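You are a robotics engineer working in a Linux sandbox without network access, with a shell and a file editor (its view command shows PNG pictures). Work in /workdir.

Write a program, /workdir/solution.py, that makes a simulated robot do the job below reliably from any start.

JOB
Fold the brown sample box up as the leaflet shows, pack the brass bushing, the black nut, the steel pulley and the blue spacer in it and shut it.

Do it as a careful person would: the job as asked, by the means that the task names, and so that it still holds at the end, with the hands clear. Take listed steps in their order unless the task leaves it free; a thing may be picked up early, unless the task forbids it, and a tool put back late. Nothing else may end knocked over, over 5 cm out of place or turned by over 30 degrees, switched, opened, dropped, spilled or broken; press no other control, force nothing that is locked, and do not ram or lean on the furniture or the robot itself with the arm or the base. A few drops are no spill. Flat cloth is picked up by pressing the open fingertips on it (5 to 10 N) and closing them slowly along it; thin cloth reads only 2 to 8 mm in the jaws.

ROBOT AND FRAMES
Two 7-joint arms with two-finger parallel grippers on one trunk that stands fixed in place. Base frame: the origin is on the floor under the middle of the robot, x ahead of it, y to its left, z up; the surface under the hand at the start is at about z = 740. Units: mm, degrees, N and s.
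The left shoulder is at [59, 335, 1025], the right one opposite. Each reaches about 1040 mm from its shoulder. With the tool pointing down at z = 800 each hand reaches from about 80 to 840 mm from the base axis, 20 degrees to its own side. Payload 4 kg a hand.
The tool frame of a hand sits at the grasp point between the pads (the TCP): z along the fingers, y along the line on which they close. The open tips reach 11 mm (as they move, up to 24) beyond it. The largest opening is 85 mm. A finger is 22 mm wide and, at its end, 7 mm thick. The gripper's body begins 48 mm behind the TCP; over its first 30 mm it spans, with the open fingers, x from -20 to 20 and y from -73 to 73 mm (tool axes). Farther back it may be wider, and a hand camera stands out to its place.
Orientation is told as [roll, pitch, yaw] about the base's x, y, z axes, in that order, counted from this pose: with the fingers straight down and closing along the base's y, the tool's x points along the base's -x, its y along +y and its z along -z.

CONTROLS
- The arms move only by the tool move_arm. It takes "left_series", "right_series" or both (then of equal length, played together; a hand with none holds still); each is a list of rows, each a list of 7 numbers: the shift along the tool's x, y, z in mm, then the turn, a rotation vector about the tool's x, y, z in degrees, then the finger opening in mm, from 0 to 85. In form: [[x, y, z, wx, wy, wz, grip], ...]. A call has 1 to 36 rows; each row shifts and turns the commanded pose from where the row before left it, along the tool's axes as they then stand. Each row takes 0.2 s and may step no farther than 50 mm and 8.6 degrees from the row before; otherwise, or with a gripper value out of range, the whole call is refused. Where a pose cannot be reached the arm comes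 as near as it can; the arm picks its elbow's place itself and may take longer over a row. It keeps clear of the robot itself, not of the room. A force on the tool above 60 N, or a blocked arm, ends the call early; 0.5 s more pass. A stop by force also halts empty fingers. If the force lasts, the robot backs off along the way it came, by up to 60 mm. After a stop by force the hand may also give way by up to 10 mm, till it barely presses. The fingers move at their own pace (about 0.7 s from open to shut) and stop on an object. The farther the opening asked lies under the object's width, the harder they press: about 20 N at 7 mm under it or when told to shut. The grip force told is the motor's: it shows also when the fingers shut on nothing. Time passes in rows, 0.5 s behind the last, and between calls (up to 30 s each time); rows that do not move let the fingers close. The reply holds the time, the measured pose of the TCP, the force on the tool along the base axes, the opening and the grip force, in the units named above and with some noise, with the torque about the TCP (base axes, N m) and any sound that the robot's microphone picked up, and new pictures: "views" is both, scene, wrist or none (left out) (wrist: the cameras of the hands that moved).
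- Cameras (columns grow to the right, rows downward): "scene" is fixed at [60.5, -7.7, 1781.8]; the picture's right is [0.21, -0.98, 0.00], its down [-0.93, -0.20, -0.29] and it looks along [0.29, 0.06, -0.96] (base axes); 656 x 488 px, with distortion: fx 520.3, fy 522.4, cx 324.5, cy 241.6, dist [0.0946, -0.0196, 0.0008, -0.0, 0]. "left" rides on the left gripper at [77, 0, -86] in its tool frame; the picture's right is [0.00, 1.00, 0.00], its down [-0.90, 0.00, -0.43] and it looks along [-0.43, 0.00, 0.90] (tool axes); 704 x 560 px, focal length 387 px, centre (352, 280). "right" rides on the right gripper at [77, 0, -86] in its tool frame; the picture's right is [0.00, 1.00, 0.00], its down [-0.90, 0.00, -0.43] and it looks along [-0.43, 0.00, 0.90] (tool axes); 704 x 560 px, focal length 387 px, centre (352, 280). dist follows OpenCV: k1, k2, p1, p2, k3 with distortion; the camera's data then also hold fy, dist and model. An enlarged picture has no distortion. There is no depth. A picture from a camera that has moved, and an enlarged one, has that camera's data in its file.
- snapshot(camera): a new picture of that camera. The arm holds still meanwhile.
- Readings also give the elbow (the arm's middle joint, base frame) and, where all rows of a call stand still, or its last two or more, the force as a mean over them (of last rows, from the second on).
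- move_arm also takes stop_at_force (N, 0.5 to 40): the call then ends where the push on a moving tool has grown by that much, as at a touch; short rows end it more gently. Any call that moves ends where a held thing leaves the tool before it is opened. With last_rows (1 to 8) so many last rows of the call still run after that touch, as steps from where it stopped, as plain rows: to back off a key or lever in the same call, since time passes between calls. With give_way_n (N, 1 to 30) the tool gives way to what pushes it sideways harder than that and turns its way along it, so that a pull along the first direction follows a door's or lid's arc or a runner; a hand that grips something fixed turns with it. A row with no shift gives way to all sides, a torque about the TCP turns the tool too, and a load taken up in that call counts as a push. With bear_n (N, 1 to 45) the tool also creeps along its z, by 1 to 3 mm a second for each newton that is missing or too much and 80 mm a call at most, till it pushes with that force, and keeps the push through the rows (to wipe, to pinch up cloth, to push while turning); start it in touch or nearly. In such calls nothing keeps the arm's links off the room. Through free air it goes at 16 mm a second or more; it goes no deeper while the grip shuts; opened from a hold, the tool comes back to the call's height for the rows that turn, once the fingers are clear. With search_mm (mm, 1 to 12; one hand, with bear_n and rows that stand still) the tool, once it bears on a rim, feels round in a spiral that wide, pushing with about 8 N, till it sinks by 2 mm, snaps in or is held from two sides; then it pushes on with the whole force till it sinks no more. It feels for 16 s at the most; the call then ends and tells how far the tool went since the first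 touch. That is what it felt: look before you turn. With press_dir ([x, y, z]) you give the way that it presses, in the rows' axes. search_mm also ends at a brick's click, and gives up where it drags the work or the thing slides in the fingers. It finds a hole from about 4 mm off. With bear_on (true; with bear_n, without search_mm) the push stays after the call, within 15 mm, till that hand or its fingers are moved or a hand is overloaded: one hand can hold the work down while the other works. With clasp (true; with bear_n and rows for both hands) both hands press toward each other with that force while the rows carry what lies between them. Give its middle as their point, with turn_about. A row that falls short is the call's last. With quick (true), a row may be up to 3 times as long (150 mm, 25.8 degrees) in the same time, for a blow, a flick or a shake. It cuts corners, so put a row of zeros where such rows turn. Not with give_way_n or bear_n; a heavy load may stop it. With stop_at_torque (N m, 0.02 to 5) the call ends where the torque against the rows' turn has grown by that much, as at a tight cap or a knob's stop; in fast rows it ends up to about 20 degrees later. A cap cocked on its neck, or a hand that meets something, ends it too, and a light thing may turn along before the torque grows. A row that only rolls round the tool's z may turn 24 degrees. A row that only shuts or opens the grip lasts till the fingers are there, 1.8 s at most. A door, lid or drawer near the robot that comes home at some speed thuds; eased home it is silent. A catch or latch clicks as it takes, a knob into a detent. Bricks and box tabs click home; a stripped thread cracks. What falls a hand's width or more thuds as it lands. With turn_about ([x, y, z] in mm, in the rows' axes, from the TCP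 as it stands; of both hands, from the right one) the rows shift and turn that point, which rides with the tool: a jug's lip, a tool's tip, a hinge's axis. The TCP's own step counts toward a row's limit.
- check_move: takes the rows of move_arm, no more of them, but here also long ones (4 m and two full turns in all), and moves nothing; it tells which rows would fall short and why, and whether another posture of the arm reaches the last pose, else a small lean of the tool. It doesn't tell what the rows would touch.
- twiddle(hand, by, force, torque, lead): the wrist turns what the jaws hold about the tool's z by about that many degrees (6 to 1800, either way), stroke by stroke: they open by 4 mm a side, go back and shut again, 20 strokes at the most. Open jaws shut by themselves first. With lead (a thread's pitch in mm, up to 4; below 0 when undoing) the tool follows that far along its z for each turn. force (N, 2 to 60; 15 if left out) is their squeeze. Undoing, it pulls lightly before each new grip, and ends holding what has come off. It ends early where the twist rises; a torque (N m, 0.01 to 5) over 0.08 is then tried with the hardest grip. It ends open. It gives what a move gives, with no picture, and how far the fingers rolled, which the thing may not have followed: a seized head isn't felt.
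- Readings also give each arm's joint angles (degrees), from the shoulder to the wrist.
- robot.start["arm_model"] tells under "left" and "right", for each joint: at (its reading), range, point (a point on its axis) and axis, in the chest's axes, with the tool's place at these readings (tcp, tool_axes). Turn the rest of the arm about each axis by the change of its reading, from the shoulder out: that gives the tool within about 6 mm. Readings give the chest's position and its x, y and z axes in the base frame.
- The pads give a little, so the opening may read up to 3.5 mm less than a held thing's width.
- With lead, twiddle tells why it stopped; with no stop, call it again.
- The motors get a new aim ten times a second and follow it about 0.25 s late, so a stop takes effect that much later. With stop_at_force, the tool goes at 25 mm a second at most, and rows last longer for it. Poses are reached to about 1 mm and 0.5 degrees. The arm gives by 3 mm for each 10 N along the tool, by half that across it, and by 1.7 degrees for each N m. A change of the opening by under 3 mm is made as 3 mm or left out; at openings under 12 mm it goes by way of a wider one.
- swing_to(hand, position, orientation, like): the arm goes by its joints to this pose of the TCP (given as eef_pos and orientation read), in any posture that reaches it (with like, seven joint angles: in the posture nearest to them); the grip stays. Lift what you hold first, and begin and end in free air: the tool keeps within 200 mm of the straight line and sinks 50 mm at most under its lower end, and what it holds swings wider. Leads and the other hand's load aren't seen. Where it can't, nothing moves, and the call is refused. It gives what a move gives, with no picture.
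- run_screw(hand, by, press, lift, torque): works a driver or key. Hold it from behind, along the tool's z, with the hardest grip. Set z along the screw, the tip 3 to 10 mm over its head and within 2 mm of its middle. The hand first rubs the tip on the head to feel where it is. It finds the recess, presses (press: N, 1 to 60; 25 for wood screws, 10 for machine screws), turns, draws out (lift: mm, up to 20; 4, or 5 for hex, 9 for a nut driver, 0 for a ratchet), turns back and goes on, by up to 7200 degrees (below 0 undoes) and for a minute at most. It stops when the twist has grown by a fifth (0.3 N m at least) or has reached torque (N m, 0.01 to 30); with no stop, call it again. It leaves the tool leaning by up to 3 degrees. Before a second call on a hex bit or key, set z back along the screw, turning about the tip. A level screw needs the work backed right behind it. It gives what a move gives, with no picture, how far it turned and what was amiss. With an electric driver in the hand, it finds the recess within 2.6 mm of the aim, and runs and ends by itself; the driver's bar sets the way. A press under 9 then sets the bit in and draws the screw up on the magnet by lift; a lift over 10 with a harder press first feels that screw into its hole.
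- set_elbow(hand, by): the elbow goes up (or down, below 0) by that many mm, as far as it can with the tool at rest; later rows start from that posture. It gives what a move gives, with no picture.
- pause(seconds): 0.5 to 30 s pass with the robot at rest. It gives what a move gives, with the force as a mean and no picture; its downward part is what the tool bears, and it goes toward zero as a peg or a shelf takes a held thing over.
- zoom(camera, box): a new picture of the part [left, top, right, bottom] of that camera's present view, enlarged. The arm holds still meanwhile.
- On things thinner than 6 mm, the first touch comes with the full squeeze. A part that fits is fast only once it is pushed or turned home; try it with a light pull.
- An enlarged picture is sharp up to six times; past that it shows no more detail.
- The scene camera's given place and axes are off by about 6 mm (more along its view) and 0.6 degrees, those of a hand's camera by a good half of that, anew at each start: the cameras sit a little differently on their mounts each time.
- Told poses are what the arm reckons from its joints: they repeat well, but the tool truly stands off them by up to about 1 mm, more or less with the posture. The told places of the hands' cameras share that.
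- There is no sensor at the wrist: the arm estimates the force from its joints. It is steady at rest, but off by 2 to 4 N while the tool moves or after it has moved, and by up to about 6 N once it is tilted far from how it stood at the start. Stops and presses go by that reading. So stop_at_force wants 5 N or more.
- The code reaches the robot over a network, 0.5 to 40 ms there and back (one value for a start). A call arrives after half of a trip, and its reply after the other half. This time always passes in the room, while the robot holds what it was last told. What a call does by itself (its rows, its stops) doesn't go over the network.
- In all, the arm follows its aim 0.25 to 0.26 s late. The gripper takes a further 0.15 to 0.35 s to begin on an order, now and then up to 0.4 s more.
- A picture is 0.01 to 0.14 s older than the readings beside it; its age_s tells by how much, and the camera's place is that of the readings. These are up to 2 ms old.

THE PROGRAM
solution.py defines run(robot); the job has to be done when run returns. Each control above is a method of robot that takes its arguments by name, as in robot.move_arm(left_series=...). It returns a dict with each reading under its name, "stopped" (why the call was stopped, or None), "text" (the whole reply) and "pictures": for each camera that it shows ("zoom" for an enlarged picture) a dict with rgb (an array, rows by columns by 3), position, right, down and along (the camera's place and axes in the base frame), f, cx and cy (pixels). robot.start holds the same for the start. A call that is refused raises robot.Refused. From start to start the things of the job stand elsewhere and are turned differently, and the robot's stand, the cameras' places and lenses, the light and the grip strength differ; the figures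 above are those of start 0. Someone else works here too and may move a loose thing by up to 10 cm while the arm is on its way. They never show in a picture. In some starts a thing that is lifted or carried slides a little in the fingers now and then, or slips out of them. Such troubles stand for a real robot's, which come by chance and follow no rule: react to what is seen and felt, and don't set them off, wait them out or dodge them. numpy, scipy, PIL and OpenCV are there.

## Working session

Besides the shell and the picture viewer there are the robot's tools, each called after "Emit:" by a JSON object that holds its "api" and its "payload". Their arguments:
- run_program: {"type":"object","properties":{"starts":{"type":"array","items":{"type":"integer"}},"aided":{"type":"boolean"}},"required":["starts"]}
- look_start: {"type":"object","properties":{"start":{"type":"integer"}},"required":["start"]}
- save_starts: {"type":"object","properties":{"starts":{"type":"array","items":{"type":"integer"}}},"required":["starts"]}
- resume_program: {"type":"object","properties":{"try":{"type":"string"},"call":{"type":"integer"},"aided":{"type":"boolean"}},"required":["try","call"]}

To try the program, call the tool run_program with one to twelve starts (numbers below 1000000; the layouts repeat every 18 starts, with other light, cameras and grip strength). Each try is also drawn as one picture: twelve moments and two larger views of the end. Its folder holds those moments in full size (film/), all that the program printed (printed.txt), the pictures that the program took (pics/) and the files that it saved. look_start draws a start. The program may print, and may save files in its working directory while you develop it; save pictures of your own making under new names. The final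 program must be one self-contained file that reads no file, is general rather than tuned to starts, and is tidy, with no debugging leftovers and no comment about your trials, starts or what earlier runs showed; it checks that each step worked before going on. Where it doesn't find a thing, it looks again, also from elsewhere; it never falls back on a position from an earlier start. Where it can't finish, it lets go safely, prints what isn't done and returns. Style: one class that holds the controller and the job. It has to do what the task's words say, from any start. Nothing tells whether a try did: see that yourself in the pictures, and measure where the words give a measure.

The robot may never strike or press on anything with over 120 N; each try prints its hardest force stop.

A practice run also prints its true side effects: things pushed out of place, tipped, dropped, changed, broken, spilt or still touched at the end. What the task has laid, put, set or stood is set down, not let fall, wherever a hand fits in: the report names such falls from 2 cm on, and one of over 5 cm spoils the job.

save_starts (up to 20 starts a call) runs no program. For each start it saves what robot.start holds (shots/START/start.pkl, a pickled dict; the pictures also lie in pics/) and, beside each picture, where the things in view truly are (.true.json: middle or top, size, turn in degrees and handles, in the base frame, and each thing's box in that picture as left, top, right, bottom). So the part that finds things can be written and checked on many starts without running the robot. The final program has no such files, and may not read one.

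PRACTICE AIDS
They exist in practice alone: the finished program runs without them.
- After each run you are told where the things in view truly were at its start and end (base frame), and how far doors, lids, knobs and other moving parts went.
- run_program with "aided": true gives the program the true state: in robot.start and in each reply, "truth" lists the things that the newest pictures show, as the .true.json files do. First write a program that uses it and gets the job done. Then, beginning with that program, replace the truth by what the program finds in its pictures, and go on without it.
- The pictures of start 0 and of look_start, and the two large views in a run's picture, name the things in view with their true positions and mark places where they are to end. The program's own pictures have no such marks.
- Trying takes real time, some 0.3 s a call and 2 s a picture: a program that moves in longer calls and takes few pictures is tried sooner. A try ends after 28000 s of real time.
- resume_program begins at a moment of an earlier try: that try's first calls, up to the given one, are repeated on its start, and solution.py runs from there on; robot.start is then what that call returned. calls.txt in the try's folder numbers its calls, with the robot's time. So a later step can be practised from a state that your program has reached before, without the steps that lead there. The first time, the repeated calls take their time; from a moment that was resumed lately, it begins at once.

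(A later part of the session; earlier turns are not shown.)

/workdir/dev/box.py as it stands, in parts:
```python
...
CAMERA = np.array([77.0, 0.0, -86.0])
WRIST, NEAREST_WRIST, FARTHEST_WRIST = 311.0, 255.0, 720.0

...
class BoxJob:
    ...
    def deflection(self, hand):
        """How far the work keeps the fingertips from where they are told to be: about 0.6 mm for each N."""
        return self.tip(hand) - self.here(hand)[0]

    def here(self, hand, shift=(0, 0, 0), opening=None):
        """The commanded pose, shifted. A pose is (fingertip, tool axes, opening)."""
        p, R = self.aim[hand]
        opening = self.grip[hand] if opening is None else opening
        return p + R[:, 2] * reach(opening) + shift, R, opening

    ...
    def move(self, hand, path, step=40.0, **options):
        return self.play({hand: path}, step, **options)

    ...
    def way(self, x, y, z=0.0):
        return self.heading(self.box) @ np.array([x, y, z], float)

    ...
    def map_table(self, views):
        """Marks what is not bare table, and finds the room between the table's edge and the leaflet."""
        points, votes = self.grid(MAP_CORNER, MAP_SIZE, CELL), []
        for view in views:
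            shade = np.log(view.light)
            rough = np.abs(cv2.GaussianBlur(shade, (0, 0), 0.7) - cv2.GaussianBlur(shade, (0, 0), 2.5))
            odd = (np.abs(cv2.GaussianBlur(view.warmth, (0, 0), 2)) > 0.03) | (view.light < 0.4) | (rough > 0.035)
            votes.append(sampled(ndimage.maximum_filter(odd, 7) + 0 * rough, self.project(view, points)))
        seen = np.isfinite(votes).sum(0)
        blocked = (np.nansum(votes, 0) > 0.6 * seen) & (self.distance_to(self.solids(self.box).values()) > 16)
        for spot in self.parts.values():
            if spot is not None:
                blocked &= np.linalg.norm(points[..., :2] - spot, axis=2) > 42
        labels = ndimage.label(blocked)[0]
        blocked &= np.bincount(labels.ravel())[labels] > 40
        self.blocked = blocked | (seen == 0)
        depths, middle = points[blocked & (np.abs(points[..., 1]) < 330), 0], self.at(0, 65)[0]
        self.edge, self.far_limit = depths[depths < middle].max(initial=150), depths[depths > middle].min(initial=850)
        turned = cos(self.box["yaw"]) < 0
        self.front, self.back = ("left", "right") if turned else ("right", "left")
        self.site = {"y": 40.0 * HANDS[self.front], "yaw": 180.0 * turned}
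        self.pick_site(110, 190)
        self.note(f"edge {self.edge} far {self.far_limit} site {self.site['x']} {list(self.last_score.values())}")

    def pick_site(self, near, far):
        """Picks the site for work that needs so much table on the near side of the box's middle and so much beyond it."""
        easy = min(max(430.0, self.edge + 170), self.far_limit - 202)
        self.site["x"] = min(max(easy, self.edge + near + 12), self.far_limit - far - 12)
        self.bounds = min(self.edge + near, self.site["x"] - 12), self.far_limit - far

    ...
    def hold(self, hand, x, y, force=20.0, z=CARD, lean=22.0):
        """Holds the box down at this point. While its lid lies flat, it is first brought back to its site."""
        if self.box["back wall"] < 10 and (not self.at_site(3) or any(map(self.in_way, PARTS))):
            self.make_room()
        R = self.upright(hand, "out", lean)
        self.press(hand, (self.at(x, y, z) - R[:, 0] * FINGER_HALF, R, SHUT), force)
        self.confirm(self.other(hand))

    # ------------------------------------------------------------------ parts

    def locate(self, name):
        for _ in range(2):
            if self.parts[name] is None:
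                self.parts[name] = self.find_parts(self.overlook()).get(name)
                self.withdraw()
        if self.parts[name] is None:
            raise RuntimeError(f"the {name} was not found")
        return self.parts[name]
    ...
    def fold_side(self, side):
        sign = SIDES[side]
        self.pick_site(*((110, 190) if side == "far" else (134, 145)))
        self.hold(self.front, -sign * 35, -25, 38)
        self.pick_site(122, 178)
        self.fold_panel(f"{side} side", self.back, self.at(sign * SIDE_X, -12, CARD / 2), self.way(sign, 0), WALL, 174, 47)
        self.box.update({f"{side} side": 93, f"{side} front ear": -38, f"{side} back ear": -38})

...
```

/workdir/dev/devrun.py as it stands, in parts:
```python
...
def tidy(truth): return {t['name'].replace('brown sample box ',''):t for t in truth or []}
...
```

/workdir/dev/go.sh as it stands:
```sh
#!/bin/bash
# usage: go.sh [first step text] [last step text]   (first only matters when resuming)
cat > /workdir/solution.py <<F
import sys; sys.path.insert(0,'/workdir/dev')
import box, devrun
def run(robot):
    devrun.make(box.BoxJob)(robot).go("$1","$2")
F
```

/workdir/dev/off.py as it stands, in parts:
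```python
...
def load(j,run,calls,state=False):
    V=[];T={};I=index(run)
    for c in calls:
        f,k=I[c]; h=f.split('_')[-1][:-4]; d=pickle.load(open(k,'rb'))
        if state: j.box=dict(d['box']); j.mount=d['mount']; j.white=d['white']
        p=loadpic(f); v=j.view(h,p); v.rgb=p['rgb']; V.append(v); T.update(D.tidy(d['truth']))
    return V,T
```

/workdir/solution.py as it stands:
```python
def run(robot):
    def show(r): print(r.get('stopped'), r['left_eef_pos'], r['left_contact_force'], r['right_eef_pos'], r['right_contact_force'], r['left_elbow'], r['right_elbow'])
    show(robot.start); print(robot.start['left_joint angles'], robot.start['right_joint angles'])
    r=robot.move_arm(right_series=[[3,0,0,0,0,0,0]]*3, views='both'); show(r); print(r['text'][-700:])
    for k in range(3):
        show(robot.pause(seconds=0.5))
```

```bash
cd /workdir; for s in 19 32; do echo "#### $s"; awk '/far side @/{p=1} /near side @/{p=0} /bending the front/{p=1} /packing part 1/{p=0} p' runs/064_start$s/log.txt | cut -c1-150 | grep -v "held thing"; done; for s in 32 25 10; do echo "#### $s"; awk '/packing part 1/{p=1} p' runs/064_start$s/log.txt | cut -c1-170| grep -v "seen 0.9\|seen 1.0"; done
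```

```text
#### 19
== folding the far side @95 t=156
101 press 18.1 tip -1.7:  l[-6  5 41]
106 given 1.0: ls=3  l[-7  4 42] r[17  2 -1]
108 lifted 6.6: ls=51  l[-7  4 41] r[12  0  4]
113 folded: ls=159 lbe=-73 lfe=-73  l[-6  4 41] r[ 3 -2 13]
120 seen 1.00 fs:94/93 ffe:-40/-40 fbe:-40/nan: lfe=-40 ls=93 err[-0.5  0.4 -0.1] 
== bending the front wall @215 t=487
221 press 12.2 tip -1.5:  r[-5 -4 21]
226 squeeze 5.2:  l[1 5 5] r[-5 -4 20]
236 seen 0.99 fw:1/0 rim:16/18: rim=18 err[-0.3  0.4 -0.1] 
== locking the front wall @236 t=546
242 press 15.3 tip -1.9:  r[-6 -6 27]
  !253  heard: click, click
260 press 10.0 tip -1.7: rim=86 iw=93 fw=90 rfe=90 lfe=90 ls=90 rs=90  l[-1  1 16] r[-2 -2 25]
266 seen 1.00 fw:89/89 fs:91/90 ns:91/90: err[-0.5  0.5 -0.3] 
== folding the back wall @266 t=637
272 press 15.7 tip -1.7:  r[-5 -6 29]
277 given -1.1:  l[-1 22  9] r[-6 -6 28]
280 lifted 6.8: bw=44  l[ 1 10  8] r[-6 -7 28]
285 folded: bw=91 rbe=106 lbe=106 lid=2  l[-2  9  2] r[-6 -8 28]
292 seen 0.96 bw:43/nan: lid=-0  
== folding the far wing @292 t=719
299 press 23.5 tip -1.8: bw=42 rbe=94 lbe=93  l[-8 10 39]
304 given 0.7: lw=6  l[-8 10 39] r[19  1 -3]
306 lifted 6.4: lw=53  l[-8 10 39] r[11 -1  3]
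311 folded: lw=162  l[-8  9 38] r[ 4 -1  2]
318 seen 0.97 fw:95/95: lw=95  
== folding the near wing @318 t=792
324 press 19.5 tip -2.1:  r[-8 -4 36]
329 given 1.0:  l[-14   1   6] r[-8 -4 35]
331 lifted 3.5: rw=42  l[-13   3   5] r[-5 -2 33]
336 folded: rw=155  l[ 1 -2  4] r[-5 -2 33]
343 seen 0.98 nw:92/91: rw=91  
== folding the flap @343 t=862
350 press 24.8 tip -1.6:  l[-7  9 37]
355 given 0.2:  l[-7  9 36] r[  0 -22   4]
357 lifted 10.8: flap=62  l[-7  8 36] r[ 0 -6  1]
362 folded: flap=140  l[-6  8 36] r[ 0 -5  2]
369 seen 0.97 flap:85/82: flap=82  
== lowering the tray @369 t=940
380 seen 0.99 bw:45/nan lid:-1/-0: err[-0.1 -0.4 -0.1] 
#### 32
== folding the far side @76 t=134
82 press 18.4 tip -1.4:  r[-7 -5 37]
87 given 1.6: rs=2  l[15 -3  0] r[-7 -4 37]
89 lifted 10.3: rs=56  l[6 1 4] r[-7 -3 37]
94 folded: rs=160 rbe=-75 rfe=-75  l[ 2  2 13] r[-7 -3 36]
101 seen 0.99 fs:94/94 ffe:-41/-41 fbe:-41/nan: rfe=-41 rs=94 err[ 1.4 -0.1  0.2] 
== bending the front wall @176 t=414
182 press 11.5 tip -1.3:  l[-7  2 20]
187 squeeze 4.9:  l[-6  2 19] r[ 0 -4  5]
197 seen 0.99 fw:1/0 rim:20/18: rim=18 err[ 1.3 -0.1  0.2] 
== locking the front wall @197 t=473
203 press 15.8 tip -1.4:  l[-8  6 27]
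  !212  heard: click, click
223 press 10.9 tip -1.8: rim=87 iw=92 fw=90 lfe=90 rfe=90 rs=91 ls=90  l[-4  2 26] r[-6  1 17]
229 seen 1.00 fw:89/89 fs:91/91 ns:91/90: err[ 1.1 -0.1  0.1] 
== folding the back wall @229 t=567
235 press 16.4 tip -1.4:  l[-7  6 30]
240 given -0.9:  l[-6  7 30] r[ -2 -20   8]
243 lifted 5.7: bw=43  l[-6  7 30] r[-1 -9  9]
248 folded: bw=91 rbe=110 lbe=110 lid=2  l[-6  8 29] r[-3 -9  3]
255 seen 0.99 bw:43/nan: lid=-0  
== folding the far wing @255 t=650
261 press 21.9 tip -1.4: bw=43 lbe=94 rbe=93  r[ -9 -11  36]
266 given 0.7: rw=4  l[16 -2 -1] r[ -9 -10  36]
268 lifted 7.3: rw=55  l[ 8 -1  3] r[ -8 -10  36]
273 folded: rw=163  r[ -8 -10  35]
280 seen 0.97 fw:94/96: rw=96  
== folding the near wing @280 t=722
286 press 19.7 tip -1.5:  l[-9  1 36]
291 given 0.6:  l[-8  1 35] r[-16  -4   8]
293 lifted 3.7: lw=41  l[-4  1 33] r[-15  -3   7]
298 folded: lw=158  l[-4  1 33] r[-1  2  5]
305 seen 0.98 nw:93/93: lw=93  
== folding the flap @305 t=794
312 press 25.2 tip -1.1:  r[-10 -11  37]
317 given 0.1:  l[-3 21  5] r[-10 -11  38]
319 lifted 11.4: flap=63  l[-2  5  1] r[-10 -11  38]
324 folded: flap=141  l[-1  6  4] r[ -8 -10  37]
331 seen 0.99 flap:85/83: flap=83  
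== lowering the tray @331 t=872
342 seen 0.98 bw:48/nan lid:-5/-0: err[1.2 0.3 0.4] 
#### 32
== packing part 1 of 4 @342 t=896
346   part hing 1.16 [ 0.5 -2. ]
348   part hing 1.08 [ 1.  -1.5]
351 width 25.5:  
361 down 7.8 w 25.5:  
    dict_values([0.76, 0.23, 0.18, 0.15]) {'brass bushing'}
== packing part 2 of 4 @368 t=935
372   part  nut 1.14 [ 1.5 -2. ]
374   part  nut 1.09 [ 2. -3.]
377 width 39.5:  
  !380 stopped in row 6 (left hand): the held thing left the tool; the commanded pose is now the 
Interrupted while packing part 2 of 4: the black nut is not in the fingers
  !385  left hand out of reach, approached as far as the arm can: row 5 (row 5: joint 4 at its end (1 is at the shoulder); short by 18.0 mm and 0.0 degrees)
== packing part 2 of 4 @390 t=972
410   part  nut 1.16 [ 1.5 -3.5]
412   part  nut 1.14 [ 2. -3.]
415 width 38.5:  
425 down 6.4 w 38.5:  
    dict_values([1.01, 0.89, 0.19, 0.18]) {'brass bushing', 'black nut'}
== packing part 3 of 4 @432 t=1047
436   part lley 1.43 [0.5 0. ]
438   part lley 1.43 [1.  0.5]
441 width 44.1:  
446 confirm 0.99 1.8:  
449 down 5.8 w 44.1:  
    dict_values([1.43, 0.84, 0.76, 0.27]) {'steel pulley', 'brass bushing', 'black nut'}
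== packing part 4 of 4 @456 t=1082
460   part acer 1.21 [ 2. -1.]
462   part acer 1.16 [ 1.  -0.5]
465 width 42.0: lbe=90  
470 confirm 0.99 2.0:  
473 down 6.2 w 42.0:  
    dict_values([1.38, 1.26, 1.01, 0.52]) {'steel pulley', 'brass bushing', 'black nut', 'blue spacer'}
== shutting the lid @480 t=1121
486 press 7.0 tip -0.9:  r[-3 -1 14]
487 confirm 1.00 1.6:  r[-3 -1 14]
499 pressed [0.2 0.1 0.3]: lid=92 flap=89  
The box is folded, packed and shut.
== end @506 t=1185
real 1811 cpu 38
#### 25
== packing part 1 of 4 @407 t=1030
411   part hing 0.99 [ 1.5 -1. ]
413   part hing 1.0 [ 0.5 -0.5]
416 width 25.5:  
  !418 stopped in row 8 (left hand): the held thing left the tool; the commanded pose is now the 
Interrupted while packing part 1 of 4: the brass bushing is not in the fingers
== packing part 1 of 4 @427 t=1059
447   part hing 0.87 [ 6.  -0.5]
449   part hing 0.89 [0.5 0. ]
452 width 25.1:  
460 down 8.0 w 25.1:  
    dict_values([0.79, 0.21, 0.2, 0.16]) {'brass bushing'}
== packing part 2 of 4 @467 t=1126
471   part  nut 1.08 [ 1.5 -0.5]
473   part  nut 1.12 [ 0.5 -1.5]
476 width 38.8:  
484 down 6.3 w 38.8:  
    dict_values([0.97, 0.86, 0.27, 0.21]) {'brass bushing', 'black nut'}
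== packing part 3 of 4 @491 t=1158
495   part lley 1.51 [0.5 0. ]
497   part lley 1.44 [-0.5  0.5]
500 width 43.7:  
510 down 5.5 w 43.7:  
    dict_values([1.37, 0.97, 0.62, 0.23]) {'brass bushing', 'steel pulley', 'black nut'}
== packing part 4 of 4 @517 t=1198
521   part acer 1.22 [0.5 0.5]
523   part acer 1.2 [-0.5  1. ]
526 width 42.2:  
  !528 stopped in row 2 (right hand): the held thing left the tool; the commanded pose is now the
Interrupted while packing part 4 of 4: the blue spacer is not in the fingers
== packing part 4 of 4 @537 t=1226
557   part acer 1.19 [0. 1.]
559   part acer 1.17 [0.5 0. ]
Interrupted while packing part 4 of 4: the fingers met something
== packing part 4 of 4 @570 t=1287
574   part acer 1.21 [-0.5  0.5]
576   part acer 1.19 [0. 1.]
579 width 42.2:  
586 confirm 1.00 0.2: rbe=92  
589 down 6.0 w 42.2:  
    dict_values([1.28, 1.2, 0.94, 0.47]) {'brass bushing', 'blue spacer', 'steel pulley', 'black nut'}
== shutting the lid @596 t=1325
601 press 5.2 tip -0.6:  l[-3  0 13]
614 pressed [0.9 0.1 0.4]: lid=92 flap=88 bw=90  
The box is folded, packed and shut.
== end @621 t=1388
real 2138 cpu 47
#### 10
== packing part 1 of 4 @422 t=1038
426   part hing 1.0 [ 1. -1.]
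428   part hing 0.93 [ 1.5 -0.5]
431 width 25.6:  
439 down 8.1 w 25.6:  
    dict_values([0.79, 0.23, 0.2, 0.16]) {'brass bushing'}
== packing part 2 of 4 @446 t=1070
450   part  nut 1.17 [ 1.  -0.5]
452   part  nut 1.11 [1.5 0. ]
455 width 0.0:  
Interrupted while packing part 2 of 4: the black nut is not in the fingers
== packing part 2 of 4 @464 t=1096
484   part  nut 1.18 [ 0.5 -1.5]
486   part  nut 1.15 [ 1. -1.]
489 width 38.4:  
497 down 6.9 w 38.4:  
    dict_values([1.06, 0.8, 0.27, 0.27]) {'black nut', 'brass bushing'}
== packing part 3 of 4 @504 t=1166
508   part lley 1.39 [0.5 0. ]
510   part lley 1.32 [1.  0.5]
513 width 44.1:  
523 down 6.2 w 44.1:  
    dict_values([1.39, 1.03, 0.86, 0.2]) {'black nut', 'steel pulley', 'brass bushing'}
== packing part 4 of 4 @530 t=1206
534   part acer 1.22 [1.  0.5]
536   part acer 1.19 [1.5 1. ]
539 width 41.2:  
546 confirm 1.00 0.5: rbe=92  
549 down 6.1 w 41.2:  
    dict_values([1.34, 1.25, 1.02, 0.65]) {'blue spacer', 'black nut', 'steel pulley', 'brass bushing'}
== shutting the lid @556 t=1245
562 press 7.1 tip -1.1:  l[-3  1 13]
575 pressed [ 0.1 -0.3 -0.1]: lid=92 flap=88 bw=90  r[-1  0  5]
The box is folded, packed and shut.
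== end @582 t=1309
real 1869 cpu 46
```

```bash
cd /workdir; python - <<'E'
import pickle,sys,glob
sys.path.insert(0,'dev'); import devrun as D
for c in (523,557,559,574,576):
    d=pickle.load(open(f'runs/064_start25/truth_{c:03d}.pkl','rb')); T=D.tidy(d['truth'])
    print(c,T.get('blue spacer'),{k:round(v,1) for k,v in d['box'].items() if k in('x','y','yaw','back wall','lid')})
E
cat dev/cat.py; ls runs/064_start25/pics | grep png | tail -42 | tr '\n' ' '
```

```text
523 {'name': 'blue spacer', 'centre': [635.0, -339.0, 749.0], 'size': [42.0, 42.0, 18.0], 'yaw': 59.0, 'tilt': 0, 'foot_top_z': [740.0, 758.0]} {'x': np.float64(433.8), 'y': np.float64(39.7), 'yaw': np.float64(181.5), 'back wall': np.float64(44.9), 'lid': np.float64(-1.3)}
557 {'name': 'blue spacer', 'centre': [603.0, -339.0, 749.0], 'size': [42.0, 42.0, 18.0], 'yaw': 57.0, 'tilt': 0, 'foot_top_z': [740.0, 758.0]} {'x': np.float64(433.8), 'y': np.float64(39.6), 'yaw': np.float64(181.5), 'back wall': np.float64(44.9), 'lid': np.float64(-1.3)}
559 {'name': 'blue spacer', 'centre': [603.0, -339.0, 749.0], 'size': [42.0, 42.0, 18.0], 'yaw': 57.0, 'tilt': 0, 'foot_top_z': [740.0, 758.0]} {'x': np.float64(433.8), 'y': np.float64(39.6), 'yaw': np.float64(181.5), 'back wall': np.float64(44.9), 'lid': np.float64(-1.3)}
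574 {'name': 'blue spacer', 'centre': [635.0, -376.0, 749.0], 'size': [42.0, 42.0, 18.0], 'yaw': 60.0, 'tilt': 0, 'foot_top_z': [740.0, 758.0]} {'x': np.float64(433.9), 'y': np.float64(39.5), 'yaw': np.float64(181.5), 'back wall': np.float64(44.9), 'lid': np.float64(-1.3)}
576 {'name': 'blue spacer', 'centre': [635.0, -376.0, 749.0], 'size': [42.0, 42.0, 18.0], 'yaw': 60.0, 'tilt': 0, 'foot_top_z': [740.0, 758.0]} {'x': np.float64(433.9), 'y': np.float64(39.5), 'yaw': np.float64(181.5), 'back wall': np.float64(44.9), 'lid': np.float64(-1.3)}
import sys,glob,cv2,numpy as np
run=glob.glob(f'/workdir/runs/{sys.argv[1]}_*')[0]
fs=sorted(f for f in glob.glob(run+'/pics/*.png') if '/000_' not in f)
a=int(sys.argv[2]) if len(sys.argv)>2 else 0; b=int(sys.argv[3]) if len(sys.argv)>3 else len(fs)
w=int(sys.argv[4]) if len(sys.argv)>4 else 600
print(len(fs)); fs=fs[a:b]; print([f.split('/')[-1][:-4] for f in fs])
ims=[cv2.resize(cv2.imread(f),(w,int(w*.78)),interpolation=cv2.INTER_AREA) for f in fs]
for i,f in zip(ims,fs): cv2.putText(i,f.split('/')[-1][:-4],(4,16),0,0.5,(0,255,255),1)
n=min(1800//w,len(ims))
while len(ims)%n: ims.append(ims[0]*0)
cv2.imwrite('/workdir/pics/a.png',np.vstack([np.hstack(ims[k:k+n]) for k in range(0,len(ims),n)]))
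488_right.png 493_left.png 494_right.png 502_left.png 504_left.png 512_right.png 518_left.png 522_left.png 523_right.png 527_left.png 529_left.png 537_right.png 543_left.png 546_left.png 547_right.png 551_right.png 553_right.png 563_left.png 570_right.png 573_left.png 574_right.png 578_right.png 580_right.png 593_left.png 594_right.png 599_left.png 600_right.png 606_left.png 607_right.png 615_right.png 617_right.png 627_left.png 628_right.png 632_right.png 634_right.png 644_left.png 651_right.png 654_left.png 655_right.png 661_right.png 680_left.png 681_right.png 
```

```bash
cd /workdir/dev; python - <<'E'
s=open('box.py').read()
def rep(a,b,n=1):
    global s
    assert s.count(a)==n,(a,s.count(a)); s=s.replace(a,b)
rep("min(initial=850)","min(initial=FARTHEST_WORK)")
rep("WRIST, NEAREST_WRIST, FARTHEST_WRIST = 311.0, 255.0, 720.0","WRIST, NEAREST_WRIST, FARTHEST_WRIST, FARTHEST_WORK = 311.0, 255.0, 720.0, 710.0")
rep('''        self.pick_site(122, 178)
''','''        self.pick_site(122, 178)
        self.brace(self.front, self.way(sign, 0))
''')
rep('''    # ------------------------------------------------------------------ parts
''','''    def brace(self, hand, towards):
        """Makes a holding hand draw the box against a push that is to come, so that it doesn't slide."""
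        slack = max(0.0, self.deflection(hand) @ towards + 4)
        self.move(hand, [self.here(hand, slack * (towards - 0.3 * Z))], step=4)

    # ------------------------------------------------------------------ parts
''')
open('box.py','w').write(s)
E
cd ..; dev/go.sh; cat > dev/sum.sh <<'E'
#!/bin/bash
for d in /workdir/runs/$1_*; do echo "#### $(basename $d) $(grep -o 'edge.*site [0-9]*' $d/log.txt)"; grep -E "^==|Interr|Stopped|  !|real|folded, " $d/log.txt | grep -v "held thing left" | cut -c1-130 | sed 's/ t=[0-9]*//; s/== //; s/folding the //; s/setting the [a-z]* //; s/packing part /p/; s/ of 4//; s/Interrupted while/INT/' | tr '\n' ';'; echo; done
E
chmod +x dev/sum.sh
```

```text
(no output)
```

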